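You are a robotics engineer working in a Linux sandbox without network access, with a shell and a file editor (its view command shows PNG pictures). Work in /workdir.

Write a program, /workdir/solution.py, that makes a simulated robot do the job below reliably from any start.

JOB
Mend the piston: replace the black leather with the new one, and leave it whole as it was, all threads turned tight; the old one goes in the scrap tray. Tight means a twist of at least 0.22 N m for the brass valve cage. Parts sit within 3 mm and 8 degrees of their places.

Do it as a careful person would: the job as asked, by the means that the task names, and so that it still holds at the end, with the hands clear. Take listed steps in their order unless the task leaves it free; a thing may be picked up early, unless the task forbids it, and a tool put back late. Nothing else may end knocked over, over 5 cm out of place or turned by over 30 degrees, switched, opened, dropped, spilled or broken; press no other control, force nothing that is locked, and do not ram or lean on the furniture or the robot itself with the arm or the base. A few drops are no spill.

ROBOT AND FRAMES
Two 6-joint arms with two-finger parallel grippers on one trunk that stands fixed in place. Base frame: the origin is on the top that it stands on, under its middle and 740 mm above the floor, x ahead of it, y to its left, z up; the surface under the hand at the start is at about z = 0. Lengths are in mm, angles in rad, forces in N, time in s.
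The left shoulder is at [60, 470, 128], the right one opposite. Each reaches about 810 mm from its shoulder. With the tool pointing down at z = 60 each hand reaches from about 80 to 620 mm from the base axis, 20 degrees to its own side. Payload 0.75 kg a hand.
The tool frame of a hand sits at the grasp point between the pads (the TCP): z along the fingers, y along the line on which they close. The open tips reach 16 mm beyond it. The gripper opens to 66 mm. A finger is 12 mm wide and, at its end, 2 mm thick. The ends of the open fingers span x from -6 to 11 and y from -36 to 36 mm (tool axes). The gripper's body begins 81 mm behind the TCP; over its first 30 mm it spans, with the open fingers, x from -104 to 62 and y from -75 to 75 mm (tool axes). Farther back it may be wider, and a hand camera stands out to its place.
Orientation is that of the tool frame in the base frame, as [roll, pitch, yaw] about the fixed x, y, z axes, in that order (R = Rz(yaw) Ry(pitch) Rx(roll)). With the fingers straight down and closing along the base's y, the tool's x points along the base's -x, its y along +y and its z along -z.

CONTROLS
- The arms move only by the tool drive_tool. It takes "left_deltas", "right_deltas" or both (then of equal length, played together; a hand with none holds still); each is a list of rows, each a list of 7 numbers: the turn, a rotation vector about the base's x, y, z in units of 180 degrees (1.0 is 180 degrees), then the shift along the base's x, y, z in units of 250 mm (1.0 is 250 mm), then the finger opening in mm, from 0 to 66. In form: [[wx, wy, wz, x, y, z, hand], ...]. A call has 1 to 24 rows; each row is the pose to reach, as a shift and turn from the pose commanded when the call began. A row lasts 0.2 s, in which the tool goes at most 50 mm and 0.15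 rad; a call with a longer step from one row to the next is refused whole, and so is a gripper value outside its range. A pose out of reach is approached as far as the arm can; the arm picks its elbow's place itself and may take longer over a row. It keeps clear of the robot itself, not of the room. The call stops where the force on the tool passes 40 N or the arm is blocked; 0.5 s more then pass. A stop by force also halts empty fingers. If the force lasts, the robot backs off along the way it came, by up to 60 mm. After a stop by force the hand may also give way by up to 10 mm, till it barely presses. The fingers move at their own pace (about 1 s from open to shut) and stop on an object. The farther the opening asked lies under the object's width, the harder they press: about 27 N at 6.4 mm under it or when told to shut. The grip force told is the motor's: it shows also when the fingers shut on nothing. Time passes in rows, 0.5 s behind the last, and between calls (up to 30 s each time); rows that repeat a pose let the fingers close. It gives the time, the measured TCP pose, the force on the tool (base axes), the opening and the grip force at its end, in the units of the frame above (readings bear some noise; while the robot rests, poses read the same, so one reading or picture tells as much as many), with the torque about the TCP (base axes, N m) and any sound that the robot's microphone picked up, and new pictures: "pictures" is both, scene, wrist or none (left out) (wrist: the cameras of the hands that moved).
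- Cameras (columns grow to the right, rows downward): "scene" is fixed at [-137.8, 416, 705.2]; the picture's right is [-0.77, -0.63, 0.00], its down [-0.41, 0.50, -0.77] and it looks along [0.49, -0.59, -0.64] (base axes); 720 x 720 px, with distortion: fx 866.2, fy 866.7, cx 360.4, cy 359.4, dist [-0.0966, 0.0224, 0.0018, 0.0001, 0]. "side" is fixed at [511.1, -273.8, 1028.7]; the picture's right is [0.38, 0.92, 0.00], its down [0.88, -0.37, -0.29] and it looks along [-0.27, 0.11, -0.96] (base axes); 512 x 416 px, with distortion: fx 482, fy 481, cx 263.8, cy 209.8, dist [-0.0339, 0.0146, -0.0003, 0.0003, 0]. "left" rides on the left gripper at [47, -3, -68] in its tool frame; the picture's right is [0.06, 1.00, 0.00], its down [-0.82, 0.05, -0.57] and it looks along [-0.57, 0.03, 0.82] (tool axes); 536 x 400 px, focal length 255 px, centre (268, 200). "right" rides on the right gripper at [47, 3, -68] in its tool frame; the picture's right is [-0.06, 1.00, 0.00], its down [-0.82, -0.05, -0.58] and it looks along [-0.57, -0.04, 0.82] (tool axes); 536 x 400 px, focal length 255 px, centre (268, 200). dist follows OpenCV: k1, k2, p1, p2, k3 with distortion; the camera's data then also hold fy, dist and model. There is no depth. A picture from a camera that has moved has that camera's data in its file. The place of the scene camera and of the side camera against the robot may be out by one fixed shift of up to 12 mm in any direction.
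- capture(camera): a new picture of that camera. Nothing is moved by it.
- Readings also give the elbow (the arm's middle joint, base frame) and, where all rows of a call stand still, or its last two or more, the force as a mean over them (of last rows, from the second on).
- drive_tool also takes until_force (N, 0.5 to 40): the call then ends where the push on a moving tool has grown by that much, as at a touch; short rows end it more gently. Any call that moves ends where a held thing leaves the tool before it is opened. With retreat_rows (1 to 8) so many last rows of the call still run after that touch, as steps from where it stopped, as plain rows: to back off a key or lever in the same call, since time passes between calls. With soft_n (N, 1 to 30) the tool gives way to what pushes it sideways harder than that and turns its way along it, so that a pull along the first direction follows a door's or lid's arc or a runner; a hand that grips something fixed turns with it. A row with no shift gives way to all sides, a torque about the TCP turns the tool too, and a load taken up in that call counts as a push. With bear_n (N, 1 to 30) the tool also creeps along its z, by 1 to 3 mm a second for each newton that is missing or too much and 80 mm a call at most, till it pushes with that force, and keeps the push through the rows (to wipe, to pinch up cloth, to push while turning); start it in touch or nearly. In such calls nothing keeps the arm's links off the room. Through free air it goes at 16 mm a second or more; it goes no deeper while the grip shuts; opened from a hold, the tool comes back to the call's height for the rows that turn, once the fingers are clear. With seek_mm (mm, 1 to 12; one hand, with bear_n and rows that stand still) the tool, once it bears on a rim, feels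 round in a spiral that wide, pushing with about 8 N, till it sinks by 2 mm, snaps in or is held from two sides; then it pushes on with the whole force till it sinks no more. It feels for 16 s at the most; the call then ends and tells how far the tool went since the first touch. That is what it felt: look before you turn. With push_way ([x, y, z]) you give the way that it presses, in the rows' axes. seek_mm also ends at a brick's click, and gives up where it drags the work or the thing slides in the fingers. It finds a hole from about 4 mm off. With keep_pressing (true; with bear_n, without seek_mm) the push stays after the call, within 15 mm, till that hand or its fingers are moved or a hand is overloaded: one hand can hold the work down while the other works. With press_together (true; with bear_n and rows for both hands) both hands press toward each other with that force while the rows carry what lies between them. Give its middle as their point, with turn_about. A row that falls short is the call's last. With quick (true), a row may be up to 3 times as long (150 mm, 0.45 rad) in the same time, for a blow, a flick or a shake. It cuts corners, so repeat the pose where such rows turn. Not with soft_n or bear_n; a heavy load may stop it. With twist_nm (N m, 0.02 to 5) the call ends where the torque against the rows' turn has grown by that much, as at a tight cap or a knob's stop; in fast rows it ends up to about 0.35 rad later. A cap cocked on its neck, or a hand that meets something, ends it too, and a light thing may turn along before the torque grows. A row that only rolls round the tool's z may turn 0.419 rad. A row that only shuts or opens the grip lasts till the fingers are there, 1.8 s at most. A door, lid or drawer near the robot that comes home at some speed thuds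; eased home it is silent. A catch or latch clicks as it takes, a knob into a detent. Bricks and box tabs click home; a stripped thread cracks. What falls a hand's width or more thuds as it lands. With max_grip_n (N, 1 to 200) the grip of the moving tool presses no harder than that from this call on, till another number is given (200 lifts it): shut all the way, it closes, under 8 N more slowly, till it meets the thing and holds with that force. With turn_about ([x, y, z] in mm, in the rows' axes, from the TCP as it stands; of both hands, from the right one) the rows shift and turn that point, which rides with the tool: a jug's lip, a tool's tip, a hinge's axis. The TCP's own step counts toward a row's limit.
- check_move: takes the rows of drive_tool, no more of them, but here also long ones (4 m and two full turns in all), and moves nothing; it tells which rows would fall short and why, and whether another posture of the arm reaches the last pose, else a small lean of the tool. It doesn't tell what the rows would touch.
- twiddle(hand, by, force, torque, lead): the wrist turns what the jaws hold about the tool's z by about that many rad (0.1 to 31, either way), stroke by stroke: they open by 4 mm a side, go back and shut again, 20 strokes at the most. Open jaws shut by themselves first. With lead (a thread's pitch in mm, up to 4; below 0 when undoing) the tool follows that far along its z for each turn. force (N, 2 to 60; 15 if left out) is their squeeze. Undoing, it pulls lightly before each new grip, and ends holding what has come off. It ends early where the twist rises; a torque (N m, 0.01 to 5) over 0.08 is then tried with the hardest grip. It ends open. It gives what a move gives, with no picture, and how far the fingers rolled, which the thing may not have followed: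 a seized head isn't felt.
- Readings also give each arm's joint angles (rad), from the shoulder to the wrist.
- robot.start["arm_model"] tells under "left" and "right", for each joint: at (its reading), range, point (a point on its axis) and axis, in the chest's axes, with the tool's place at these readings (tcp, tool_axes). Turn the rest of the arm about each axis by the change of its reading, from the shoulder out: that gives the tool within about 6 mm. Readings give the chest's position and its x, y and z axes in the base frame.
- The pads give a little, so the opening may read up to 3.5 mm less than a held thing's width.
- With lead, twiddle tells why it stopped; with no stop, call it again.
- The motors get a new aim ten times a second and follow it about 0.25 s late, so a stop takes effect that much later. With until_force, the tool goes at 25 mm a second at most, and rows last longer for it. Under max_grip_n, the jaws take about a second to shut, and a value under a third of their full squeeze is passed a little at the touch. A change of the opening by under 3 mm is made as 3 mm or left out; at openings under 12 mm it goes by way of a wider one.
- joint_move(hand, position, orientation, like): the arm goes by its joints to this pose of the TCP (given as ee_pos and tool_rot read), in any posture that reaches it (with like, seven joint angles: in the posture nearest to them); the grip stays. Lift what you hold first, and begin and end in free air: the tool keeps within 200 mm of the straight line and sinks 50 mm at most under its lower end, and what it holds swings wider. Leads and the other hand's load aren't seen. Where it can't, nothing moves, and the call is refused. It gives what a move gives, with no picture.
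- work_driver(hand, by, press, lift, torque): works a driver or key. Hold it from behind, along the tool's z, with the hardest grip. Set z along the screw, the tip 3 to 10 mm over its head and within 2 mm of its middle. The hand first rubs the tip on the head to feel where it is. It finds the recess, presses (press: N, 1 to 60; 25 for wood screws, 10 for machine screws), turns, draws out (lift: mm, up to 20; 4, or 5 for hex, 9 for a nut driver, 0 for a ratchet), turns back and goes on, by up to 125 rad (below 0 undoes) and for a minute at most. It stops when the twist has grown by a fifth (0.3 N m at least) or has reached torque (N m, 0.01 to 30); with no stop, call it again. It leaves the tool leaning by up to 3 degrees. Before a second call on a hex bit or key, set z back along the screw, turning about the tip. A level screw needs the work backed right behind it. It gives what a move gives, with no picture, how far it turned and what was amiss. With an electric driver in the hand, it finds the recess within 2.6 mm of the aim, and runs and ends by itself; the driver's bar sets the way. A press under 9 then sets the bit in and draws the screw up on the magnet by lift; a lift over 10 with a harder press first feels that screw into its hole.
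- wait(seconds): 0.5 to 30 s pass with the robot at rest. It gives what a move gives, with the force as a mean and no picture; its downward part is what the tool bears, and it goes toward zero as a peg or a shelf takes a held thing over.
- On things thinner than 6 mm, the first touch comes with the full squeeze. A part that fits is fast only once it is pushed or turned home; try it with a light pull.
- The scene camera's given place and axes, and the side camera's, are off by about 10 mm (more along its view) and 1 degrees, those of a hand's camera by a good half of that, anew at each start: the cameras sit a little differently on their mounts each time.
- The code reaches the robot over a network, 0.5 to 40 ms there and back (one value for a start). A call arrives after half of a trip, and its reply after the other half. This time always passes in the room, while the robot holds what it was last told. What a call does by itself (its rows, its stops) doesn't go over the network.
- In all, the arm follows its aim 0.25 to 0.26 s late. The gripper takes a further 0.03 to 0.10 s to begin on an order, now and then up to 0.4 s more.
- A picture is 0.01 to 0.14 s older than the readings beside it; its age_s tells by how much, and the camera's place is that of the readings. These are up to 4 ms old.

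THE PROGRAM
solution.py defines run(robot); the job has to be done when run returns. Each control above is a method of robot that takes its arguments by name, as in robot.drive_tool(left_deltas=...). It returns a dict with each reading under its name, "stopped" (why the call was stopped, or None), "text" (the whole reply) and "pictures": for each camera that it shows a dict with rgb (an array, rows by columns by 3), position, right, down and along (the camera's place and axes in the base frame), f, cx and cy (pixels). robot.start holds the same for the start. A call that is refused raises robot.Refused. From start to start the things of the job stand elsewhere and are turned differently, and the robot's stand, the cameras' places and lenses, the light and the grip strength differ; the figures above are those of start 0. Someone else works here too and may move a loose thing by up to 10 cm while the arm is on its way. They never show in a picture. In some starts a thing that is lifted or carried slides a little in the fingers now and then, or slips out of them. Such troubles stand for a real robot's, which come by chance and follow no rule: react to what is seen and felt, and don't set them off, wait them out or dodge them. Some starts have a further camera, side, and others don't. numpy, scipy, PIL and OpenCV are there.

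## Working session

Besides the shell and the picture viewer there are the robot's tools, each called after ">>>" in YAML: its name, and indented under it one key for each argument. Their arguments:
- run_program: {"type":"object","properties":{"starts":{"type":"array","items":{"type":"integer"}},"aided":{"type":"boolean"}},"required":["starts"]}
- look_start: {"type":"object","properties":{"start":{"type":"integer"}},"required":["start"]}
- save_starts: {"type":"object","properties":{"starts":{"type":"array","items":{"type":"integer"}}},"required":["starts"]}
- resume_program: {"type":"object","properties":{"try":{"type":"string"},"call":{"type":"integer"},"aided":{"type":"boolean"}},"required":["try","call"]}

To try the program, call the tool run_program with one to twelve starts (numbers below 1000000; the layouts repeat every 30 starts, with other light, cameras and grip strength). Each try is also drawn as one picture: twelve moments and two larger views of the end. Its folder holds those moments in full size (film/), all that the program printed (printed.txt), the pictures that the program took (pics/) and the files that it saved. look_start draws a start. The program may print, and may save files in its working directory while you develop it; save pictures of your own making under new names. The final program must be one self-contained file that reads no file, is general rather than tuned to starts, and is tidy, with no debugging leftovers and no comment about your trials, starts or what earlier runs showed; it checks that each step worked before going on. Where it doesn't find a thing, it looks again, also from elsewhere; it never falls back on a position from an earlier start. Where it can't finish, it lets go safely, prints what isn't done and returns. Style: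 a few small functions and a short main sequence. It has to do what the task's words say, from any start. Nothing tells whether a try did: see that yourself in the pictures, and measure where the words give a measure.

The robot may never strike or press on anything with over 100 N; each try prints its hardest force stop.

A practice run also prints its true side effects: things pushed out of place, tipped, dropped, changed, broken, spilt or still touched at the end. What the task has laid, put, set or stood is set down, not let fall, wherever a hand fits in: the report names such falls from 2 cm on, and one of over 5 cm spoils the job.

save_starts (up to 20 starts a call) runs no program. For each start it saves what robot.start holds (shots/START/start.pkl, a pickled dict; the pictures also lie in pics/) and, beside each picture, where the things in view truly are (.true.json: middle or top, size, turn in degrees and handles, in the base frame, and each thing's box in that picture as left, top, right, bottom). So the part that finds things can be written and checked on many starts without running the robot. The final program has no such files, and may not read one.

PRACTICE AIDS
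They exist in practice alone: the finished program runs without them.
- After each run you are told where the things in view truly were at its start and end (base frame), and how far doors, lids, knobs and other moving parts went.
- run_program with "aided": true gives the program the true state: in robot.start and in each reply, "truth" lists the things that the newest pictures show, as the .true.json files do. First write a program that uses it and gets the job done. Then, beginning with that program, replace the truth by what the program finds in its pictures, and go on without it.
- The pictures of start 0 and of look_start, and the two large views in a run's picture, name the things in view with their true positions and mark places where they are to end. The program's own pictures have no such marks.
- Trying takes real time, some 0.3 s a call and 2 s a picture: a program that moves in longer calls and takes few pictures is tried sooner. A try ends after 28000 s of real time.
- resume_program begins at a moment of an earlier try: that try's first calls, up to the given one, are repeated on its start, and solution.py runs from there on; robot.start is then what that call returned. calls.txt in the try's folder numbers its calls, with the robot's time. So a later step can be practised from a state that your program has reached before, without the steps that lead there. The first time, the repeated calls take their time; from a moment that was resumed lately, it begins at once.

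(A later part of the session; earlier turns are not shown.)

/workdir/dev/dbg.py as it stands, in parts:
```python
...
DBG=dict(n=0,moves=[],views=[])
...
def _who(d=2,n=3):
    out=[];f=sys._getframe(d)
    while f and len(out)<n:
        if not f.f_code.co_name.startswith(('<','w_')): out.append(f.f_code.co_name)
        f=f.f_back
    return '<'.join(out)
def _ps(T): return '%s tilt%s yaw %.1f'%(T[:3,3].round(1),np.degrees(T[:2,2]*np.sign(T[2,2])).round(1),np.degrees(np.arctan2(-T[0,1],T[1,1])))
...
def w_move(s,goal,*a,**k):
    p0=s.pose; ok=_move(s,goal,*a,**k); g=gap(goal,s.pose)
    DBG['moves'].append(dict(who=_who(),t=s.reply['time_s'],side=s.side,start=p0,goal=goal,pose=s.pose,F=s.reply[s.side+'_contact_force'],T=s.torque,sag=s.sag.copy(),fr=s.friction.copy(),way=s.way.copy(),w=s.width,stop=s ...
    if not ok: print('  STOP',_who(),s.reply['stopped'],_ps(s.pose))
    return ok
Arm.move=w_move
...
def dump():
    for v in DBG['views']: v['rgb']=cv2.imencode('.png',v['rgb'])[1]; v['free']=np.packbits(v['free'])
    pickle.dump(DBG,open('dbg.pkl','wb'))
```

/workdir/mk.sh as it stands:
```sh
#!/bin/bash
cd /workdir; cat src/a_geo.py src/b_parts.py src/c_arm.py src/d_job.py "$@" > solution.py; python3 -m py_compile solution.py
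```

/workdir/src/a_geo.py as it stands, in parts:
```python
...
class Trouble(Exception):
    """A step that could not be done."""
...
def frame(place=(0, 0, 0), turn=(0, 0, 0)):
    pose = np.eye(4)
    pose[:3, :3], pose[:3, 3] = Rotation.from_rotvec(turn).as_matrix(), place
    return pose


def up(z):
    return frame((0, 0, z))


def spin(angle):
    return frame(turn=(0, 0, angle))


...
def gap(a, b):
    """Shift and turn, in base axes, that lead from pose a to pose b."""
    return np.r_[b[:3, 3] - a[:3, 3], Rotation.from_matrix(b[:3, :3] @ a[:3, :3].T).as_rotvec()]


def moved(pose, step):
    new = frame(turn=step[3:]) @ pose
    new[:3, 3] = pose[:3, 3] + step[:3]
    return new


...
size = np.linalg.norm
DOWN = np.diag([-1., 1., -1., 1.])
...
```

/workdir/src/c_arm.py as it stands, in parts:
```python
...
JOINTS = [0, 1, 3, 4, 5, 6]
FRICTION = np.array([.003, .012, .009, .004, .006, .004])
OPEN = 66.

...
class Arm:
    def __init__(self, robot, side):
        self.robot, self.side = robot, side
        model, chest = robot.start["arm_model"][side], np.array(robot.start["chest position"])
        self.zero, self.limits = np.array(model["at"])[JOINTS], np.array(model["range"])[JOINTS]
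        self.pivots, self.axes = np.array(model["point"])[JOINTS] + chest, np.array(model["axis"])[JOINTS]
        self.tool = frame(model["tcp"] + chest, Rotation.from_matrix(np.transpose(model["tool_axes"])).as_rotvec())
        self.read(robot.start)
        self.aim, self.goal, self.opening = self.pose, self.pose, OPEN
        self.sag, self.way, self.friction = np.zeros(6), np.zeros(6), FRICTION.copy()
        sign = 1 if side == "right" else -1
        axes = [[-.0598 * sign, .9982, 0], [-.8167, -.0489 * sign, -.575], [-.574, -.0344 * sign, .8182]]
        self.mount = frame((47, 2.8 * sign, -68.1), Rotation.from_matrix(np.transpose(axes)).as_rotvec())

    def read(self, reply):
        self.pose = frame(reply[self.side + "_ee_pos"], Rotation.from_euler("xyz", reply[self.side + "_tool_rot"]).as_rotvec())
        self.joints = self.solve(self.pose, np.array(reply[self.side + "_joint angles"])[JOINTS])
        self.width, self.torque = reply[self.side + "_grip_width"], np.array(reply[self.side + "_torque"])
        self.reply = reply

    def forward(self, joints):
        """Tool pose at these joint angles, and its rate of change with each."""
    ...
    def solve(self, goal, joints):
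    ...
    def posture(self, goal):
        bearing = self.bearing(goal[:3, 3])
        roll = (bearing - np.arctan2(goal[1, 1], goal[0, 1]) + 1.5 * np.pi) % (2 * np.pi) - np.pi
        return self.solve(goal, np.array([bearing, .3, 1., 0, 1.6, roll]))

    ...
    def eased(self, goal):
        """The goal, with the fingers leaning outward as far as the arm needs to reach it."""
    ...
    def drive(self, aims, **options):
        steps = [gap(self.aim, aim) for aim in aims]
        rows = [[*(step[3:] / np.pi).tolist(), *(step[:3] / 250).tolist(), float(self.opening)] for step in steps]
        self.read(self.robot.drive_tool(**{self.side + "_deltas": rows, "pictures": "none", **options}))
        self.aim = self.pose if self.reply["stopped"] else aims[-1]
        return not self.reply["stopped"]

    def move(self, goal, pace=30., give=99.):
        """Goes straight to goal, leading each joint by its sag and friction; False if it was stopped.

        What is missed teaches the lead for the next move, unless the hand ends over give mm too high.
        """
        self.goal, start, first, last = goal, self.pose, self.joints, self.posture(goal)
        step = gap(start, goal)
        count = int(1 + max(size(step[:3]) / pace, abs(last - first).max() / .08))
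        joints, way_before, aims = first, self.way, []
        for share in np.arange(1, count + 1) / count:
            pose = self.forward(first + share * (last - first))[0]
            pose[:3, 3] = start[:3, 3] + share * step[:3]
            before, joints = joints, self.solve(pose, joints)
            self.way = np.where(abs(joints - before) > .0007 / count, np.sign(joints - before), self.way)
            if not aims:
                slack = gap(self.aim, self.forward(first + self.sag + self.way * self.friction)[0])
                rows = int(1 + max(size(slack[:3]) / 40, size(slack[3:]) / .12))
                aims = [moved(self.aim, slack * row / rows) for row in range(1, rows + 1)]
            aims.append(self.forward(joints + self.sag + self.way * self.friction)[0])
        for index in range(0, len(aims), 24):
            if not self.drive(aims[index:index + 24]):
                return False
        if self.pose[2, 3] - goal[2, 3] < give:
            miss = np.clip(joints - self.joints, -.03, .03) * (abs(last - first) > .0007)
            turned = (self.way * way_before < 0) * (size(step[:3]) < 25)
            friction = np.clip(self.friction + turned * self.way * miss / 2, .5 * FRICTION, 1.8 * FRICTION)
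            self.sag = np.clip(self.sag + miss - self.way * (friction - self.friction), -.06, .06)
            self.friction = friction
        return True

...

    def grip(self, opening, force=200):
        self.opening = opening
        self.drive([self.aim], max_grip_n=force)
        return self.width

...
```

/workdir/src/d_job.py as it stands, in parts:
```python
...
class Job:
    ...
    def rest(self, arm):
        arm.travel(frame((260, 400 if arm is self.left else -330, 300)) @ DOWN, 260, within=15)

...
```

```bash
cd /workdir; cat > dev/t7.py <<'E'
import pickle,numpy as np,types
exec(''.join(open('src/'+f).read() for f in ['a_geo.py','b_parts.py','c_arm.py']))
np.set_printoptions(precision=1,suppress=True,linewidth=200)
for st in (0,5):
  S=pickle.load(open(f'shots/{st}/start.pkl','rb')); a=Arm(types.SimpleNamespace(start=S),'right')
  L=pickle.load(open(f'runs/016_start{st}/log.pkl','rb'))
  for i in range(1,41 if st==0 else 26):
    tag,q,j,raw,F=L[i]; _,q0,j0,raw0,_=L[i-1]
    c=gap(a.forward(q0)[0],a.forward(q)[0]); m=gap(a.forward(j0)[0],a.forward(j)[0]); e=gap(a.forward(j)[0],a.forward(q)[0])
    print('%-8s'%tag,'raw',(raw-raw0)*1e3,'cmd',c[:3],c[3:]*1e3,'got',m[:3],m[3:]*1e3,'lag',e[:3],e[3:]*1e3)
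E
python3 dev/t7.py
```

```text
stair-1  raw [ 0.  3. -3.  2.  0.  2.] cmd [ 1.9 -1.5  0.4] [ 1.6 -5.5 -0.6] got [ 0.2  0.7 -0.7] [ 0.1  2.2 -0. ] lag [1.2 0.4 3.1] [ 2.6 -5.1  1.7]
stair-1  raw [ 0.  0.  0. -7.  0.  0.] cmd [ 1.9 -1.5  0.4] [ 1.5 -5.5 -0.6] got [ 1.8 -0.7 -0.1] [-3.2 -7.9 -1.7] lag [ 1.3 -0.4  3.6] [ 7.3 -2.7  2.9]
stair-1  raw [-5.  0.  2.  0.  0. -5.] cmd [ 1.9 -1.5  0.4] [ 1.5 -5.5 -0.6] got [ 1.6 -1.  -0. ] [ 0. -0. -0.] lag [ 1.6 -1.   4. ] [ 8.8 -8.2  2.3]
stair-1  raw [ -2.  -1.   3.  -9. -10.  -4.] cmd [ 1.9 -1.5  0.4] [ 1.5 -5.5 -0.5] got [ 3.  -0.3 -1. ] [  1.1 -10.4   0.1] lag [ 0.5 -2.2  5.4] [ 9.1 -3.3  1.7]
stair-1  raw [-7.  0.  2.  0.  0. -5.] cmd [ 1.9 -1.5  0.4] [ 1.4 -5.5 -0.5] got [ 2.1 -1.3 -0.2] [-0.  0. -0.] lag [ 0.3 -2.5  6. ] [10.5 -8.8  1.2]
stair-1  raw [-5.  0.  2. -1. -5. -7.] cmd [ 1.9 -1.6  0.4] [ 1.4 -5.5 -0.5] got [ 2.5 -0.7 -0.7] [ 2.5 -3.3 -0. ] lag [-0.3 -3.3  7.1] [  9.4 -11.1   0.8]
stair-1  raw [  0.  -6.   5. -11.  -2.  -2.] cmd [ 1.9 -1.6  0.4] [ 1.3 -5.5 -0.5] got [ 1.1 -2.2  0.9] [-2.4 -9.7  0.2] lag [ 0.4 -2.7  6.6] [13.1 -6.9  0.2]
stair-1  raw [-9. -1.  0.  0. -2. -7.] cmd [ 1.8 -1.6  0.4] [ 1.3 -5.5 -0.5] got [ 2.7 -2.1  0.4] [-0.  0. -2.] lag [-0.4 -2.2  6.6] [ 14.4 -12.5   1.7]
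stair-1  raw [-3. -4.  5.  0. -3. -3.] cmd [ 1.8 -1.6  0.4] [ 1.2 -5.6 -0.5] got [ 1.3 -0.7  0.2] [ 3.2 -5.1 -0. ] lag [ 0.1 -3.1  6.8] [ 12.4 -12.9   1.3]
stair-1  raw [-2. -7.  3. -9. -5.  0.] cmd [ 1.8 -1.6  0.4] [ 1.2 -5.6 -0.4] got [ 1.6 -1.9  1. ] [ 0.3 -8.5  1. ] lag [ 0.3 -2.8  6.2] [13.2 -9.9 -0.1]
stair-1  raw [-5. -3.  7.  0. -7. -5.] cmd [ 1.8 -1.6  0.4] [ 1.1 -5.6 -0.4] got [ 2.1 -1.5 -0.5] [ 4.3 -2.5 -3. ] lag [ 0.1 -2.9  7.1] [ 10.  -13.    2.5]
stair-1  raw [ 0.  0.  0. -8.  0. -2.] cmd [ 1.8 -1.6  0.4] [ 1.1 -5.6 -0.4] got [ 1.2 -1.   0.2] [-4.5 -7.3  1. ] lag [ 0.7 -3.5  7.3] [ 15.7 -11.3   1.2]
stair1   raw [-2. -4.  2.  0.  0.  0.] cmd [-1.8  1.6 -0.4] [-1.1  5.6  0.4] got [ 0.  -0.9  0.5] [ 0. -0.  0.] lag [-1.1 -1.   6.4] [14.6 -5.7  1.6]
stair1   raw [4. 0. 0. 0. 0. 2.] cmd [-1.8  1.6 -0.4] [-1.1  5.6  0.4] got [-1.1  0.6  0.2] [ 0.  0. -0.] lag [-1.9  0.   5.8] [13.4 -0.1  2. ]
stair1   raw [ 0.  0.  0. 10.  3.  1.] cmd [-1.8  1.6 -0.4] [-1.2  5.6  0.4] got [-2.   0.7 -0.1] [3.7 9.2 1. ] lag [-1.7  0.9  5.5] [ 8.5 -3.7  1.4]
stair1   raw [7. 0. 0. 0. 0. 7.] cmd [-1.8  1.6 -0.4] [-1.2  5.6  0.5] got [-2.6  1.4  0.2] [-0. -0. -1.] lag [-0.9  1.1  4.9] [7.3 1.9 2.8]
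stair1   raw [5. 0. 0. 5. 5. 6.] cmd [-1.8  1.6 -0.4] [-1.3  5.5  0.5] got [-2.6  0.9  0. ] [-0.9  7.2 -0. ] lag [-0.2  1.8  4.5] [6.9 0.2 3.3]
stair1   raw [ 0.  0. -2.  4.  2.  1.] cmd [-1.9  1.6 -0.4] [-1.3  5.5  0.5] got [-0.9  0.4  0.8] [ 1.6  3.9 -1. ] lag [-1.1  3.   3.3] [4.  1.8 4.8]
stair1   raw [ 5.  2. -5.  3.  9.  4.] cmd [-1.9  1.6 -0.4] [-1.4  5.5  0.5] got [-2.7  1.2  0.8] [-3.2  5.1  2. ] lag [-0.3  3.3  2.1] [5.8 2.2 3.3]
stair1   raw [ 9.  2. -2.  0.  2.  9.] cmd [-1.9  1.5 -0.4] [-1.4  5.5  0.5] got [-2.7  1.9 -0.4] [-0.4  0.9 -0. ] lag [0.5 3.  2.1] [4.8 6.8 3.8]
stair1   raw [ 0.  5. -3. 11.  1.  0.] cmd [-1.9  1.5 -0.4] [-1.5  5.5  0.5] got [-1.6  2.1 -0.6] [ 3.  11.  -0.2] lag [0.2 2.4 2.3] [0.4 1.3 4.5]
stair1   raw [ 3.  5. -7.  3.  7.  3.] cmd [-1.9  1.5 -0.4] [-1.5  5.5  0.6] got [-1.5  1.  -0.4] [-3.6  6.1  2. ] lag [-0.2  3.   2.3] [2.6 0.7 3. ]
stair1   raw [7. 2. 0. 2. 0. 9.] cmd [-1.9  1.5 -0.4] [-1.5  5.5  0.6] got [-2.4  1.7 -0.5] [-1.7  1.5 -2. ] lag [0.3 2.8 2.4] [2.8 4.8 5.5]
stair1   raw [ 4.  5. -7.  2.  7.  3.] cmd [-1.9  1.5 -0.4] [-1.6  5.5  0.6] got [-1.5  1.6 -0.2] [-2.7  6.5 -0. ] lag [-0.1  2.7  2.2] [3.9 3.8 6.1]
rev1_-1  raw [-5. -2.  2.  0. -2. -3.] cmd [ 2.3 -7.   5.5] [ 12.4 -18.9  -0.6] got [ 1.6 -1.5  0.7] [ 1.9 -4.6 -1. ] lag [ 0.6 -2.8  7. ] [ 14.3 -10.5   6.6]
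hold     raw [ 0. -1.  0.  0. -1.  0.] cmd [0. 0. 0.] [0. 0. 0.] got [ 0.  -0.2  0. ] [-0. -0.  0.] lag [ 0.6 -2.6  7. ] [ 14.3 -10.5   6.6]
on       raw [-6. -2.  2. -2.  0. -5.] cmd [ 1.9 -1.5  0.4] [ 1.5 -5.5 -0.6] got [ 2.3 -1.   0.6] [ 3.4 -2.9  0.9] lag [ 0.2 -3.1  6.8] [ 12.4 -13.2   5.1]
on       raw [ -1.   0.   0. -10.  -2.  -6.] cmd [ 1.9 -1.5  0.4] [ 1.4 -5.5 -0.6] got [ 2.2 -1.6  0.2] [-4.5 -7.3  1.3] lag [-0.1 -3.1  7. ] [ 18.3 -11.4   3.4]
rev1_1   raw [3. 0. 0. 7. 2. 6.] cmd [-2.3  7.  -5.5] [-12.2  19.    0.5] got [-2.3  1.2 -0.3] [ 0.8  5.8 -1.1] lag [-0.1  2.8  1.8] [5.4 1.9 4.9]
hold     raw [ 0.  0. -2.  0.  1.  0.] cmd [0. 0. 0.] [0. 0. 0.] got [-0.2  0.2  0. ] [-0.  0.  0.] lag [0.1 2.6 1.8] [5.4 1.9 4.9]
on       raw [ 4.  5. -5.  3.  6.  5.] cmd [-1.9  1.5 -0.4] [-1.5  5.5  0.6] got [-1.7  1.4 -0.3] [-4.6  5.7  0.1] lag [-0.1  2.7  1.7] [8.4 1.7 5.3]
on       raw [5. 2. 0. 0. 0. 5.] cmd [-1.9  1.5 -0.4] [-1.6  5.5  0.6] got [-2.1  1.2 -0.2] [-0.8  1.8  0. ] lag [0.1 3.  1.5] [7.6 5.4 5.9]
rev3_-1  raw [ -9.  -5.   5.   0.  -7. -16.] cmd [ 2.3 -7.   5.5] [ 12.4 -18.9  -0.6] got [ 3. -2.  0.] [ 5.6 -3.   4.8] lag [-0.6 -2.   7. ] [ 14.4 -10.5   0.6]
hold     raw [0. 0. 2. 0. 0. 0.] cmd [0. 0. 0.] [0. 0. 0.] got [-0.  -0.1 -0. ] [ 0. -0. -0.] lag [-0.6 -1.9  7. ] [ 14.4 -10.5   0.6]
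on       raw [-3. -4.  1. -2. -2. -5.] cmd [ 1.9 -1.5  0.4] [ 1.5 -5.5 -0.6] got [ 1.7 -1.   0.6] [ 3.3 -5.1  2. ] lag [-0.4 -2.4  6.8] [ 12.6 -10.9  -1.9]
on       raw [-6. -3.  2. -1. -4. -3.] cmd [ 1.9 -1.5  0.4] [ 1.4 -5.5 -0.6] got [ 1.7 -1.6  0.9] [ 1.2 -2.8 -0. ] lag [-0.2 -2.4  6.3] [ 12.8 -13.7  -2.4]
rev3_1   raw [ 7.  1. -3.  3.  6.  5.] cmd [-2.3  7.  -5.5] [-12.2  19.    0.5] got [-3.2  1.6 -0.1] [-1.8  6.8 -0. ] lag [0.7 3.1 0.9] [ 2.5 -1.5 -2. ]
hold     raw [0. 2. 0. 0. 0. 0.] cmd [0. 0. 0.] [0. 0. 0.] got [-0.   0.1  0.1] [ 0.4 -0.9  1. ] lag [0.7 3.  0.8] [ 2.1 -0.6 -3. ]
on       raw [6. 0. 0. 0. 0. 7.] cmd [-1.9  1.5 -0.4] [-1.5  5.5  0.6] got [-1.7  1.2 -0.2] [-0. -0.  0.] lag [0.5 3.3 0.6] [ 0.5  4.9 -2.4]
on       raw [ 5.  4. -2.  4.  3.  7.] cmd [-1.9  1.5 -0.4] [-1.6  5.5  0.6] got [-2.1  1.6 -1.2] [-2.4  5.5 -3. ] lag [0.7 3.2 1.4] [1.3 4.9 1.2]
stair-1  raw [-1.  0. -1.  2.  0.  0.] cmd [ 1.9 -1.5  0.4] [ 1.5 -5.5 -0.5] got [-0.1  0.2  0.4] [-0. -0. -2.] lag [2.3 0.6 0.7] [-1.4 -2.5  0.3]
stair-1  raw [-7.  0.  0.  0.  0. -7.] cmd [ 1.9 -1.5  0.4] [ 1.5 -5.5 -0.5] got [ 2.6 -1.3  0.1] [ 2.2 -0.1 -0.1] lag [1.6 0.4 1. ] [-2.1 -7.8 -0.2]
stair-1  raw [  0.   0.   0. -11.   0.   0.] cmd [ 1.9 -1.5  0.4] [ 1.4 -5.5 -0.5] got [ 1.9 -1.2 -0.2] [-5.9 -9.   0.3] lag [1.6 0.1 1.6] [ 5.2 -4.3 -1. ]
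stair-1  raw [-4.  0.  0. -3. -2. -4.] cmd [ 1.9 -1.5  0.4] [ 1.4 -5.5 -0.5] got [ 2.1 -0.7  0.1] [-0.7 -3.5  0.1] lag [ 1.4 -0.8  1.9] [ 7.3 -6.3 -1.5]
stair-1  raw [-3.  0.  0. -4. -3. -5.] cmd [ 1.9 -1.6  0.4] [ 1.4 -5.5 -0.5] got [ 2.1 -0.6  0.2] [ 1.9 -4.6 -2. ] lag [ 1.1 -1.8  2.1] [ 6.7 -7.2  0.1]
stair-1  raw [-7.  0.  0. -2.  0. -5.] cmd [ 1.9 -1.6  0.4] [ 1.3 -5.6 -0.4] got [ 2.6 -1.5 -0.2] [-1.1 -2.6  0. ] lag [ 0.4 -1.8  2.7] [  9.1 -10.1  -0.4]
stair-1  raw [  0.  -4.  10.  -5. -11.   0.] cmd [ 1.8 -1.6  0.4] [ 1.3 -5.6 -0.4] got [ 1.1 -0.6 -2.1] [-0.8 -5.8  0.1] lag [ 1.1 -2.8  5.2] [11.2 -9.9 -0.8]
stair-1  raw [-7.  0.  2. -2.  0. -7.] cmd [ 1.8 -1.6  0.4] [ 1.2 -5.6 -0.4] got [ 2.3 -1.9  0. ] [-0.  0.  0.] lag [ 0.7 -2.5  5.6] [ 12.4 -15.5  -1.2]
stair-1  raw [-4. -1.  0. -3. -2. -4.] cmd [ 1.8 -1.6  0.4] [ 1.2 -5.6 -0.4] got [ 1.8 -1.3  0.4] [-2.1 -5.2 -1.9] lag [ 0.7 -2.8  5.6] [ 15.7 -15.9   0.4]
stair-1  raw [ -2.  -9.   9. -11. -10.  -2.] cmd [ 1.8 -1.6  0.4] [ 1.1 -5.6 -0.4] got [ 2.2 -1.8  1.4] [  5.8 -13.8   2. ] lag [ 0.3 -2.6  4.6] [11.1 -7.6 -1.9]
stair-1  raw [-5. -2.  0.  0.  0. -8.] cmd [ 1.8 -1.6  0.4] [ 1.1 -5.6 -0.4] got [ 2.  -1.2 -0.1] [-0. -0. -0.] lag [ 0.1 -3.1  5.1] [ 12.1 -13.2  -2.2]
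stair-1  raw [-3. -2.  0. -5. -2. -2.] cmd [ 1.8 -1.6  0.4] [ 1.  -5.6 -0.4] got [ 2.  -1.4  1.3] [ 1.8 -6.8 -0. ] lag [-0.1 -3.3  4.3] [ 11.4 -12.   -2.5]
stair1   raw [ 0. -1.  5.  2. -3.  0.] cmd [-1.8  1.6 -0.4] [-1.   5.6  0.4] got [-0.4  0.2 -0.6] [1.8 0.8 0. ] lag [-1.5 -1.9  4.4] [ 8.5 -7.2 -2.2]
stair1   raw [ 1.  0.  0.  3. -2.  2.] cmd [-1.8  1.6 -0.4] [-1.1  5.6  0.4] got [-1.3  0.9 -0.4] [2.4 2.1 0. ] lag [-2.  -1.1  4.4] [ 5.  -3.7 -1.9]
stair1   raw [7. 0. 0. 2. 0. 5.] cmd [-1.8  1.6 -0.4] [-1.1  5.6  0.4] got [-2.4  1.6  0.1] [-0. -0.  0.] lag [-1.4 -1.1  3.9] [ 3.9  1.9 -1.5]
stair1   raw [0. 0. 0. 9. 9. 2.] cmd [-1.8  1.6 -0.4] [-1.2  5.6  0.4] got [-2.8 -0.3  0.3] [-1.  12.6  0. ] lag [-0.4  0.8  3.2] [ 3.7 -5.1 -1.2]
stair1   raw [6. 0. 0. 0. 0. 3.] cmd [-1.8  1.6 -0.4] [-1.2  5.6  0.4] got [-1.4  1.1 -0. ] [ 0. -0.  0.] lag [-0.9  1.3  2.8] [ 2.5  0.5 -0.8]
stair1   raw [ 5.  0. -7.  2. 10.  7.] cmd [-1.8  1.6 -0.4] [-1.3  5.6  0.4] got [-2.6  0.7  1.7] [-3.3  5.1  0. ] lag [-0.1  2.2  0.7] [ 4.4  0.9 -0.4]
stair1   raw [ 2.  1. -2.  8.  0.  5.] cmd [-1.9  1.6 -0.4] [-1.3  5.6  0.4] got [-1.8  1.2 -0.3] [ 3.6  6.9 -2.1] lag [-0.2  2.5  0.6] [-0.5 -0.5  2.1]
stair1   raw [7. 2. 0. 0. 0. 6.] cmd [-1.9  1.6 -0.4] [-1.4  5.5  0.5] got [-2.6  1.9 -0.4] [-0.8  1.8  2. ] lag [0.6 2.2 0.6] [-1.   3.2  0.6]
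stair1   raw [ 5.  4. -3.  2.  5.  5.] cmd [-1.9  1.5 -0.4] [-1.4  5.5  0.5] got [-1.7  1.3 -0.4] [-3.  2.  0.] lag [0.4 2.5 0.6] [0.6 6.8 1. ]
stair1   raw [ 0.  3. -4.  7.  4.  2.] cmd [-1.9  1.5 -0.4] [-1.4  5.5  0.5] got [-1.5  1.4 -0.2] [ 1.9  8.4 -0.1] lag [0.  2.6 0.4] [-2.8  3.9  1.7]
stair1   raw [ 7.  7. -7.  0.  5.  5.] cmd [-1.9  1.5 -0.4] [-1.5  5.5  0.5] got [-2.   1.9 -0.4] [-5.6  3.   2.1] lag [0.1 2.2 0.4] [1.4 6.3 0. ]
stair1   raw [ 3.  5. -5.  9.  4.  5.] cmd [-1.9  1.5 -0.4] [-1.5  5.5  0.5] got [-2.1  2.3 -0.6] [ 2.8  8.8 -2.2] lag [0.3 1.4 0.6] [-2.9  3.   2.8]
rev1_-1  raw [-5. -5.  2. -7.  0. -7.] cmd [ 2.3 -7.   5.5] [ 12.3 -19.   -0.4] got [ 2.7 -2.4  1.2] [-3.6 -6.9  0.2] lag [-0.1 -3.1  4.9] [12.9 -9.   2.2]
```

```bash
cd /workdir; python3 - <<'E'
s=open('src/c_arm.py').read()
a=s.index('    def move(self'); b=s.index('    def grip(self')
s=s[:a]+'''    def led(self, pose, joints):
        """The command that brings the hand to rest at pose, against the arm's sag and friction."""
        friction = np.array([.002, .003 + 2e-5 * size(pose[:2, 3] - self.pivots[0, :2]), .0085])
        return moved(pose, self.sag + self.forward(joints)[1][:, :3] @ (self.way * friction))

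    def move(self, goal, pace=30., give=99.):
        """Goes straight to goal. What is missed teaches the sag, unless the hand ends over give mm too high."""
        self.goal, start, first = goal, self.pose, self.joints
        step = gap(start, goal)
        last = self.posture(goal if size(step[3:]) > .012 else frame(step[:3]) @ start)
        last[:3] = np.where(((last - first)[:3] * self.way <= 0) & (abs(last - first)[:3] < .002), first[:3], last[:3])
        step = gap(start, self.forward(last)[0])
        count = int(1 + max(size(step[:3]) / pace, abs(last - first).max() / .08))
        joints, aims = first, []
        for share in np.arange(1, count + 1) / count:
            pose = self.forward(first + share * (last - first))[0]
            pose[:3, 3] = start[:3, 3] + share * step[:3]
            before, joints = joints, self.solve(pose, joints)
            self.way = np.where(abs(joints - before)[:3] > .0019 / count, np.sign(joints - before)[:3], self.way)
            if not aims:
                slack = gap(self.aim, self.led(start, first))
                rows = int(1 + max(size(slack[:3]) / 40, size(slack[3:]) / .12))
                aims = [moved(self.aim, slack * row / rows) for row in range(1, rows + 1)]
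            aims.append(self.led(pose, joints))
        for index in range(0, len(aims), 24):
            self.drive(aims[index:index + 24])
        if self.pose[2, 3] - pose[2, 3] < give:
            self.sag = np.clip(self.sag + gap(self.pose, pose), *np.outer([-1, 1], [25] * 3 + [.08] * 3))

    def settle(self, goal, within=1., pace=30.):
        """Moves till the hand is that near to goal."""
        for _ in range(5):
            self.move(goal, pace)
            miss = gap(self.pose, goal)
            if size(miss[:3]) < within and size(miss[3:]) < max(.015, within / 100):
                break

    def travel(self, goal, height, within=2.):
        """Up to a safe height, across, and down to goal."""
        if size(goal[:2, 3] - self.pose[:2, 3]) > 15 or size(gap(self.pose, goal)[3:]) > .3:
            for pose in (self.pose, goal):
                if pose[2, 3] < height - 5:
                    self.move(self.eased(up(height - pose[2, 3]) @ pose))
        self.settle(self.eased(goal), within)

    def slide(self, goal, step):
        """Goes on from the last goal to this one in short steps; False where something holds the hand up."""
        back, pushes = gap(goal, self.goal), []
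        for share in np.linspace(1, 0, int(2 + size(back[:3]) / step))[1:]:
            stage = moved(goal, share * back)
            self.move(stage, 4, give=1.5)
            pushes.append(self.force[2])
            lag = self.pose[2, 3] - stage[2, 3]
            if lag > 4 or lag > 1.2 and pushes[-1] > max(min(pushes), 2) + 9:
                self.move(self.pose, give=-99)
                return False
        return True

'''+s[b:]
s=s.replace('''FRICTION = np.array([.003, .012, .009, .004, .006, .004])
''','')
s=s.replace("self.sag, self.way, self.friction = np.zeros(6), np.zeros(6), FRICTION.copy()","self.sag, self.way = np.zeros(6), np.zeros(3)")
s=s.replace('''        self.width, self.torque = reply[self.side + "_grip_width"], np.array(reply[self.side + "_torque"])
''','''        self.width, self.force, self.torque = (reply[self.side + key] for key in ("_grip_width", "_contact_force", "_torque"))
''')
s=s.replace('''        self.aim = self.pose if self.reply["stopped"] else aims[-1]
        return not self.reply["stopped"]
''','''        self.aim = self.pose if self.reply["stopped"] else aims[-1]
        if self.reply["stopped"]:
            raise Trouble(self.reply["stopped"])
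''')
open('src/c_arm.py','w').write(s)
s=open('dev/dbg.py').read()
s=s.replace("sag=s.sag.copy(),fr=s.friction.copy(),","sag=s.sag.copy(),").replace("    if not ok: print('  STOP',_who(),s.reply['stopped'],_ps(s.pose))\n","")
open('dev/dbg.py','w').write(s)
E
cat > dev/x3.py <<'E'
def run(robot):
    job=Job(robot); a=job.right; job.rest(job.left); rng=np.random.default_rng(1)
    for place,h in [((280,-130,240),.4),((170,-250,200),1.5),((250,-10,220),1.5)]:
        base=frame(place)@spin(h)@DOWN
        a.travel(base,260,3)
        for i in range(8):
            g=frame(rng.normal(size=3)*(3 if i%2 else 15))@base@spin(rng.normal()*.02*(i%2==0)); n=len(DBG['moves'])
            a.settle(g,1.)
            print([round(size(gap(m['goal'],m['pose'])[:3]),1) for m in DBG['moves'][n:]],np.degrees(gap(g,a.pose)[3:]))
        a.settle(up(40)@base); n=len(DBG['moves']); print(a.slide(base,3))
        print(np.array([np.r_[gap(m['goal'],m['pose'])[:3],m['F'][2]] for m in DBG['moves'][n:]]).T.round(1))
    dump()
E
./mk.sh dev/dbg.py dev/x3.py
```

```text
(no output)
```

>>> run_program:
  starts: [0,5]

```text
start 0: the program ran to its end; ended at 147 s after 143 calls; force stops 0; side effects: none; picture: runs/017_start0/film.png
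truly, at the start (base frame, mm): piston body middle [295.0, -120.0, 61.0], turned -90.0 degrees; new leather middle [154.0, -170.0, 9.0], turned 58.0 degrees; brass spacer ring middle [295.0, -120.0, 55.0], turned -90.0 degrees; new leather middle [295.0, -120.0, 77.0], turned -90.0 degrees; brass poppet middle [295.0, -120.0, 109.0], turned -90.0 degrees; brass valve cage middle [295.0, -120.0, 116.0], turned -90.0 degrees; black leather middle [295.0, -120.0, 47.0], turned -90.0 degrees; scrap tray top [352.0, 121.0, 4.0], turned -7.0 degrees; scrap tray middle [352.0, 121.0, 15.0], turned -97.0 degrees; piston leaflet middle [536.0, -428.0, 133.0], turned -95.0 degrees
truly, at the end (base frame, mm): piston body middle [295.0, -120.0, 61.0], turned -90.0 degrees; new leather middle [154.0, -170.0, 9.0], turned 58.0 degrees; brass spacer ring middle [295.0, -120.0, 55.0], turned -90.0 degrees; new leather middle [295.0, -120.0, 77.0], turned -90.0 degrees; brass poppet middle [295.0, -120.0, 109.0], turned -90.0 degrees; brass valve cage middle [295.0, -120.0, 116.0], turned -90.0 degrees; black leather middle [295.0, -120.0, 47.0], turned -90.0 degrees; scrap tray top [352.0, 121.0, 4.0], turned -7.0 degrees; scrap tray middle [352.0, 121.0, 15.0], turned -97.0 degrees
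p.float64(0.9)] [-0.02 -0.19 -0.2 ]
[np.float64(1.2), np.float64(0.3)] [ 0.01 -0.25 -0.2 ]
[np.float64(1.7), np.float64(0.8)] [0.19 0.08 0.09]
[np.float64(2.9), np.float64(1.8), np.float64(1.3), np.float64(1.3), np.float64(2.4)] [ 0.19  0.08 -0.51]
[np.float64(4.0), np.float64(2.1), np.float64(0.9)] [-0.12  0.38 -0.02]
True
[[-0.8 -0.7 -0.3 -0.5 -0.6 -1.1  0.1  0.7  0.1 -0.5 -0.2 -0.5 -0.8 -0.1]
 [-0.3  0.1  0.3  0.5  0.5  0.1 -0.8 -0.7 -0.4 -0.1  0.8  0.3  1.3 -0.2]
 [ 0.4 -1.  -0.4  0.2  0.4 -0.9  1.5 -0.6 -1.   0.5  0.5 -1.1  0.2  0.2]
 [ 7.6  7.8  7.   8.   7.3  6.9  6.3  6.7  6.1  5.8  6.3  5.3  5.8  6.2]]
[np.float64(1.7), np.float64(1.0)] [ 0.11 -0.1   0.11]
[np.float64(2.4), np.float64(1.4), np.float64(1.8), np.float64(0.7)] [ 0.22 -0.11  0.15]
[np.float64(1.4), np.float64(0.9)] [ 0.28 -0.05  0.27]
[np.float64(1.8), np.float64(0.3)] [-0.28  0.17 -0.14]
[np.float64(0.5)] [-0.01 -0.09 -0.45]
[np.float64(1.5), np.float64(1.7), np.float64(1.1), np.float64(1.4), np.float64(0.7)] [ 0.28 -0.17  0.21]
[np.float64(2.6), np.float64(1.7), np.float64(0.5)] [ 0.28 -0.05  0.19]
[np.float64(1.4), np.float64(1.5), np.float64(2.1), np.float64(1.2), np.float64(1.2)] [-0.01 -0.09  0.44]
True
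[[-0.7 -1.4  0.1  0.4 -0.5 -0.8  0.1  0.2  0.5  0.5  0.3  0.3 -0.2 -0.1]
 [-0.5 -0.2 -0.1 -0.3 -0.3 -0.3 -0.1 -0.2  0.2  0.1  0.4 -0.8  0.   0.1]
 [ 0.7 -0.4  0.1 -0.5  0.5  0.6 -1.2  0.4  0.5 -0.8 -0.1 -1.2  0.7  0.1]
 [ 5.7  3.5  4.3  5.6  4.3  4.7  5.1  4.9  5.8  4.3  5.7  4.8  3.7  4.2]]
[np.float64(1.2), np.float64(0.7)] [-0.11  0.1  -0.3 ]
[np.float64(4.0), np.float64(2.2), np.float64(2.2), np.float64(1.6), np.float64(1.2)] [ 0.11 -0.03 -0.14]
[np.float64(2.3), np.float64(1.1), np.float64(1.3), np.float64(1.5), np.float64(1.5)] [ 0.21 -0.23 -0.03]
[np.float64(3.0), np.float64(1.3), np.float64(0.9)] [0.23 0.08 0.15]
[np.float64(3.2), np.float64(1.1), np.float64(1.8), np.float64(1.6), np.float64(0.6)] [-0.11  0.03  0.1 ]
[np.float64(2.0), np.float64(4.4), np.float64(3.1), np.float64(4.6), np.float64(7.5)] [ 1.05 -0.57  0.03]
[np.float64(3.2), np.float64(0.4)] [-0.   -0.03  0.16]
[np.float64(2.4), np.float64(2.0), np.float64(1.9), np.float64(2.7), np.float64(3.5)] [ 0.38 -0.35  0.26]
True
[[ 0.   1.  -0.5 -0.2 -0.5 -0.5 -0.8 -0.7 -0.8 -1.5 -0.4 -0.4 -0.4  0.6]
 [-0.9 -0.6  0.2  0.6  0.2  0.5  0.  -0.1  0.2 -0.1 -0.2 -0.4  0.1  0.4]
 [-1.6  0.1 -0.4 -1.  -0.1  0.   1.4 -0.2 -0.6  0.7 -0.7  0.9 -0.3 -0.5]
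 [10.5  6.4 11.  11.  10.7 10.4  9.8 10.3  8.6  9.1  9.5  8.7  8.5  7.4]]

start 5: the program ran to its end; ended at 142 s after 135 calls; force stops 0; side effects: none; picture: runs/017_start5/film.png
truly, at the start (base frame, mm): piston body middle [295.0, -120.0, 61.0], turned -90.0 degrees; new leather middle [179.0, -126.0, 9.0], turned 20.0 degrees; brass spacer ring middle [295.0, -120.0, 55.0], turned -90.0 degrees; new leather middle [295.0, -120.0, 77.0], turned -90.0 degrees; brass poppet middle [295.0, -120.0, 109.0], turned -90.0 degrees; brass valve cage middle [295.0, -120.0, 116.0], turned -90.0 degrees; black leather middle [295.0, -120.0, 47.0], turned -90.0 degrees; scrap tray top [284.0, 135.0, 4.0], turned 23.0 degrees; scrap tray middle [284.0, 135.0, 15.0], turned -67.0 degrees; piston leaflet middle [538.0, -455.0, 133.0], turned -87.0 degrees
truly, at the end (base frame, mm): piston body middle [295.0, -120.0, 61.0], turned -90.0 degrees; new leather middle [179.0, -126.0, 9.0], turned 20.0 degrees; brass spacer ring middle [295.0, -120.0, 55.0], turned -90.0 degrees; new leather middle [295.0, -120.0, 77.0], turned -90.0 degrees; brass poppet middle [295.0, -120.0, 109.0], turned -90.0 degrees; brass valve cage middle [295.0, -120.0, 116.0], turned -90.0 degrees; black leather middle [295.0, -120.0, 47.0], turned -90.0 degrees; scrap tray top [284.0, 135.0, 4.0], turned 23.0 degrees; scrap tray middle [284.0, 135.0, 15.0], turned -67.0 degrees
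at64(0.7)] [-0.04 -0.14  0.26]
[np.float64(0.7)] [ 0.09 -0.27  0.03]
[np.float64(1.6), np.float64(0.5)] [ 0.34  0.02 -0.14]
[np.float64(0.8)] [ 0.24  0.1  -0.2 ]
[np.float64(2.7), np.float64(1.1), np.float64(2.4), np.float64(1.3), np.float64(0.9)] [ 0.13 -0.07 -0.2 ]
[np.float64(2.3), np.float64(0.9)] [-0.19 -0.08  0.12]
[np.float64(2.6), np.float64(1.0)] [-0.19 -0.08  0.61]
True
[[-1.4 -0.9 -0.3 -0.7  0.2  0.7  0.3  0.9  0.3 -0.1 -0.9 -0.9  0.5  0.6]
 [-1.2 -0.5  0.8  0.8 -0.8 -0.3 -0.6 -0.1 -0.5  0.4  0.   0.3 -0.1 -0.6]
 [-0.7  0.6  0.1  0.2 -0.3  1.7  0.4  0.6 -0.4  0.9 -1.3  1.  -0.2 -0.7]
 [ 7.   2.8  5.9  6.1  6.3  6.6  6.9  6.3  6.3  4.2  5.7  5.4  5.2  6.3]]
[np.float64(2.8), np.float64(1.8), np.float64(1.8), np.float64(0.7)] [-0.01 -0.09 -0.29]
[np.float64(1.9), np.float64(2.3), np.float64(1.3), np.float64(0.8)] [ 0.39 -0.12 -0.14]
[np.float64(3.4), np.float64(1.0), np.float64(1.1), np.float64(1.3), np.float64(1.5)] [ 0.27 -0.39 -0.02]
[np.float64(1.4), np.float64(0.7)] [-0.39  0.12 -0.14]
[np.float64(1.6), np.float64(0.7)] [0.23 0.02 0.01]
[np.float64(0.9)] [0.17 0.02 0.26]
[np.float64(2.9), np.float64(1.8), np.float64(0.3)] [ 0.    0.02 -0.61]
[np.float64(2.1), np.float64(0.9)] [0.17 0.02 0.26]
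True
[[-0.6  0.4 -0.5 -0.5  0.8 -1.  -0.2  0.2  0.1  0.7  0.2 -0.3  0.  -0.5]
 [-1.7 -0.9 -1.1 -0.1  0.1 -0.5  0.1 -0.5 -0.6  0.7 -0.8  0.2  0.7 -0.2]
 [-1.4  2.3  3.2  1.5  1.1 -1.2  0.5 -0.1 -0.1 -0.1  1.4 -0.8  0.2 -1.2]
 [ 5.   4.9  5.2  4.5  2.4  6.2  5.6  4.7  4.1  5.   3.6  4.7  4.6  5. ]]
[np.float64(1.1), np.float64(2.0), np.float64(2.0), np.float64(3.2), np.float64(2.3)] [ 0.16 -0.11  0.22]
[np.float64(1.5), np.float64(0.4)] [-0.   -0.03 -0.42]
[np.float64(0.9), np.float64(0.5)] [-0.13 -0.19  0.09]
[np.float64(1.9), np.float64(0.9)] [ 0.11 -0.04  0.32]
[np.float64(3.0), np.float64(2.5), np.float64(1.8), np.float64(1.5), np.float64(1.3)] [ 0.4  -0.11  0.1 ]
[np.float64(3.4), np.float64(3.9), np.float64(6.1), np.float64(3.2), np.float64(2.0)] [ 0.51 -0.07 -0.14]
[np.float64(2.7), np.float64(1.6), np.float64(2.7), np.float64(2.1), np.float64(2.2)] [ 0.05 -0.1  -0.07]
[np.float64(3.8), np.float64(2.0), np.float64(1.3), np.float64(1.0)] [-0.01 -0.09 -0.37]
True
[[-0.6 -0.4 -0.5 -1.1  0.8  0.7  1.   0.7 -0.1 -0.6 -0.4 -0.6 -1.4  0.2]
 [ 0.1  0.4  0.   0.3 -0.2 -0.6 -0.3 -0.1  0.3 -0.4  0.3  0.3  0.6 -0.8]
 [-0.   0.  -0.8  1.3 -0.4  0.6 -0.6 -0.6 -0.3  0.3  1.4 -0.5 -0.9 -0.4]
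 [ 9.9 11.2  9.8  8.4  9.2  8.8  9.3  8.5  8.8  8.3 -1.6  7.3  8.1  6.9]]
```

```bash
cd /workdir; cat runs/017_start*/printed.txt | sed 's/np.float64//g'
```

```text
[(2.7), (1.2), (1.7), (1.3), (1.6)] [-0.46  0.23  0.38]
[(1.1), (1.1), (0.7)] [0.39 0.04 0.09]
[(0.2)] [ 0.28 -0.13 -0.08]
[(1.1), (0.9)] [-0.02 -0.19 -0.2 ]
[(1.2), (0.3)] [ 0.01 -0.25 -0.2 ]
[(1.7), (0.8)] [0.19 0.08 0.09]
[(2.9), (1.8), (1.3), (1.3), (2.4)] [ 0.19  0.08 -0.51]
[(4.0), (2.1), (0.9)] [-0.12  0.38 -0.02]
True
[[-0.8 -0.7 -0.3 -0.5 -0.6 -1.1  0.1  0.7  0.1 -0.5 -0.2 -0.5 -0.8 -0.1]
 [-0.3  0.1  0.3  0.5  0.5  0.1 -0.8 -0.7 -0.4 -0.1  0.8  0.3  1.3 -0.2]
 [ 0.4 -1.  -0.4  0.2  0.4 -0.9  1.5 -0.6 -1.   0.5  0.5 -1.1  0.2  0.2]
 [ 7.6  7.8  7.   8.   7.3  6.9  6.3  6.7  6.1  5.8  6.3  5.3  5.8  6.2]]
[(1.7), (1.0)] [ 0.11 -0.1   0.11]
[(2.4), (1.4), (1.8), (0.7)] [ 0.22 -0.11  0.15]
[(1.4), (0.9)] [ 0.28 -0.05  0.27]
[(1.8), (0.3)] [-0.28  0.17 -0.14]
[(0.5)] [-0.01 -0.09 -0.45]
[(1.5), (1.7), (1.1), (1.4), (0.7)] [ 0.28 -0.17  0.21]
[(2.6), (1.7), (0.5)] [ 0.28 -0.05  0.19]
[(1.4), (1.5), (2.1), (1.2), (1.2)] [-0.01 -0.09  0.44]
True
[[-0.7 -1.4  0.1  0.4 -0.5 -0.8  0.1  0.2  0.5  0.5  0.3  0.3 -0.2 -0.1]
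 [-0.5 -0.2 -0.1 -0.3 -0.3 -0.3 -0.1 -0.2  0.2  0.1  0.4 -0.8  0.   0.1]
 [ 0.7 -0.4  0.1 -0.5  0.5  0.6 -1.2  0.4  0.5 -0.8 -0.1 -1.2  0.7  0.1]
 [ 5.7  3.5  4.3  5.6  4.3  4.7  5.1  4.9  5.8  4.3  5.7  4.8  3.7  4.2]]
[(1.2), (0.7)] [-0.11  0.1  -0.3 ]
[(4.0), (2.2), (2.2), (1.6), (1.2)] [ 0.11 -0.03 -0.14]
[(2.3), (1.1), (1.3), (1.5), (1.5)] [ 0.21 -0.23 -0.03]
[(3.0), (1.3), (0.9)] [0.23 0.08 0.15]
[(3.2), (1.1), (1.8), (1.6), (0.6)] [-0.11  0.03  0.1 ]
[(2.0), (4.4), (3.1), (4.6), (7.5)] [ 1.05 -0.57  0.03]
[(3.2), (0.4)] [-0.   -0.03  0.16]
[(2.4), (2.0), (1.9), (2.7), (3.5)] [ 0.38 -0.35  0.26]
True
[[ 0.   1.  -0.5 -0.2 -0.5 -0.5 -0.8 -0.7 -0.8 -1.5 -0.4 -0.4 -0.4  0.6]
 [-0.9 -0.6  0.2  0.6  0.2  0.5  0.  -0.1  0.2 -0.1 -0.2 -0.4  0.1  0.4]
 [-1.6  0.1 -0.4 -1.  -0.1  0.   1.4 -0.2 -0.6  0.7 -0.7  0.9 -0.3 -0.5]
 [10.5  6.4 11.  11.  10.7 10.4  9.8 10.3  8.6  9.1  9.5  8.7  8.5  7.4]]
[(1.2), (1.0), (0.8)] [-0.53  0.26  0.09]
[(1.3), (0.7)] [-0.04 -0.14  0.26]
[(0.7)] [ 0.09 -0.27  0.03]
[(1.6), (0.5)] [ 0.34  0.02 -0.14]
[(0.8)] [ 0.24  0.1  -0.2 ]
[(2.7), (1.1), (2.4), (1.3), (0.9)] [ 0.13 -0.07 -0.2 ]
[(2.3), (0.9)] [-0.19 -0.08  0.12]
[(2.6), (1.0)] [-0.19 -0.08  0.61]
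True
[[-1.4 -0.9 -0.3 -0.7  0.2  0.7  0.3  0.9  0.3 -0.1 -0.9 -0.9  0.5  0.6]
 [-1.2 -0.5  0.8  0.8 -0.8 -0.3 -0.6 -0.1 -0.5  0.4  0.   0.3 -0.1 -0.6]
 [-0.7  0.6  0.1  0.2 -0.3  1.7  0.4  0.6 -0.4  0.9 -1.3  1.  -0.2 -0.7]
 [ 7.   2.8  5.9  6.1  6.3  6.6  6.9  6.3  6.3  4.2  5.7  5.4  5.2  6.3]]
[(2.8), (1.8), (1.8), (0.7)] [-0.01 -0.09 -0.29]
[(1.9), (2.3), (1.3), (0.8)] [ 0.39 -0.12 -0.14]
[(3.4), (1.0), (1.1), (1.3), (1.5)] [ 0.27 -0.39 -0.02]
[(1.4), (0.7)] [-0.39  0.12 -0.14]
[(1.6), (0.7)] [0.23 0.02 0.01]
[(0.9)] [0.17 0.02 0.26]
[(2.9), (1.8), (0.3)] [ 0.    0.02 -0.61]
[(2.1), (0.9)] [0.17 0.02 0.26]
True
[[-0.6  0.4 -0.5 -0.5  0.8 -1.  -0.2  0.2  0.1  0.7  0.2 -0.3  0.  -0.5]
 [-1.7 -0.9 -1.1 -0.1  0.1 -0.5  0.1 -0.5 -0.6  0.7 -0.8  0.2  0.7 -0.2]
 [-1.4  2.3  3.2  1.5  1.1 -1.2  0.5 -0.1 -0.1 -0.1  1.4 -0.8  0.2 -1.2]
 [ 5.   4.9  5.2  4.5  2.4  6.2  5.6  4.7  4.1  5.   3.6  4.7  4.6  5. ]]
[(1.1), (2.0), (2.0), (3.2), (2.3)] [ 0.16 -0.11  0.22]
[(1.5), (0.4)] [-0.   -0.03 -0.42]
[(0.9), (0.5)] [-0.13 -0.19  0.09]
[(1.9), (0.9)] [ 0.11 -0.04  0.32]
[(3.0), (2.5), (1.8), (1.5), (1.3)] [ 0.4  -0.11  0.1 ]
[(3.4), (3.9), (6.1), (3.2), (2.0)] [ 0.51 -0.07 -0.14]
[(2.7), (1.6), (2.7), (2.1), (2.2)] [ 0.05 -0.1  -0.07]
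[(3.8), (2.0), (1.3), (1.0)] [-0.01 -0.09 -0.37]
True
[[-0.6 -0.4 -0.5 -1.1  0.8  0.7  1.   0.7 -0.1 -0.6 -0.4 -0.6 -1.4  0.2]
 [ 0.1  0.4  0.   0.3 -0.2 -0.6 -0.3 -0.1  0.3 -0.4  0.3  0.3  0.6 -0.8]
 [-0.   0.  -0.8  1.3 -0.4  0.6 -0.6 -0.6 -0.3  0.3  1.4 -0.5 -0.9 -0.4]
 [ 9.9 11.2  9.8  8.4  9.2  8.8  9.3  8.5  8.8  8.3 -1.6  7.3  8.1  6.9]]
```

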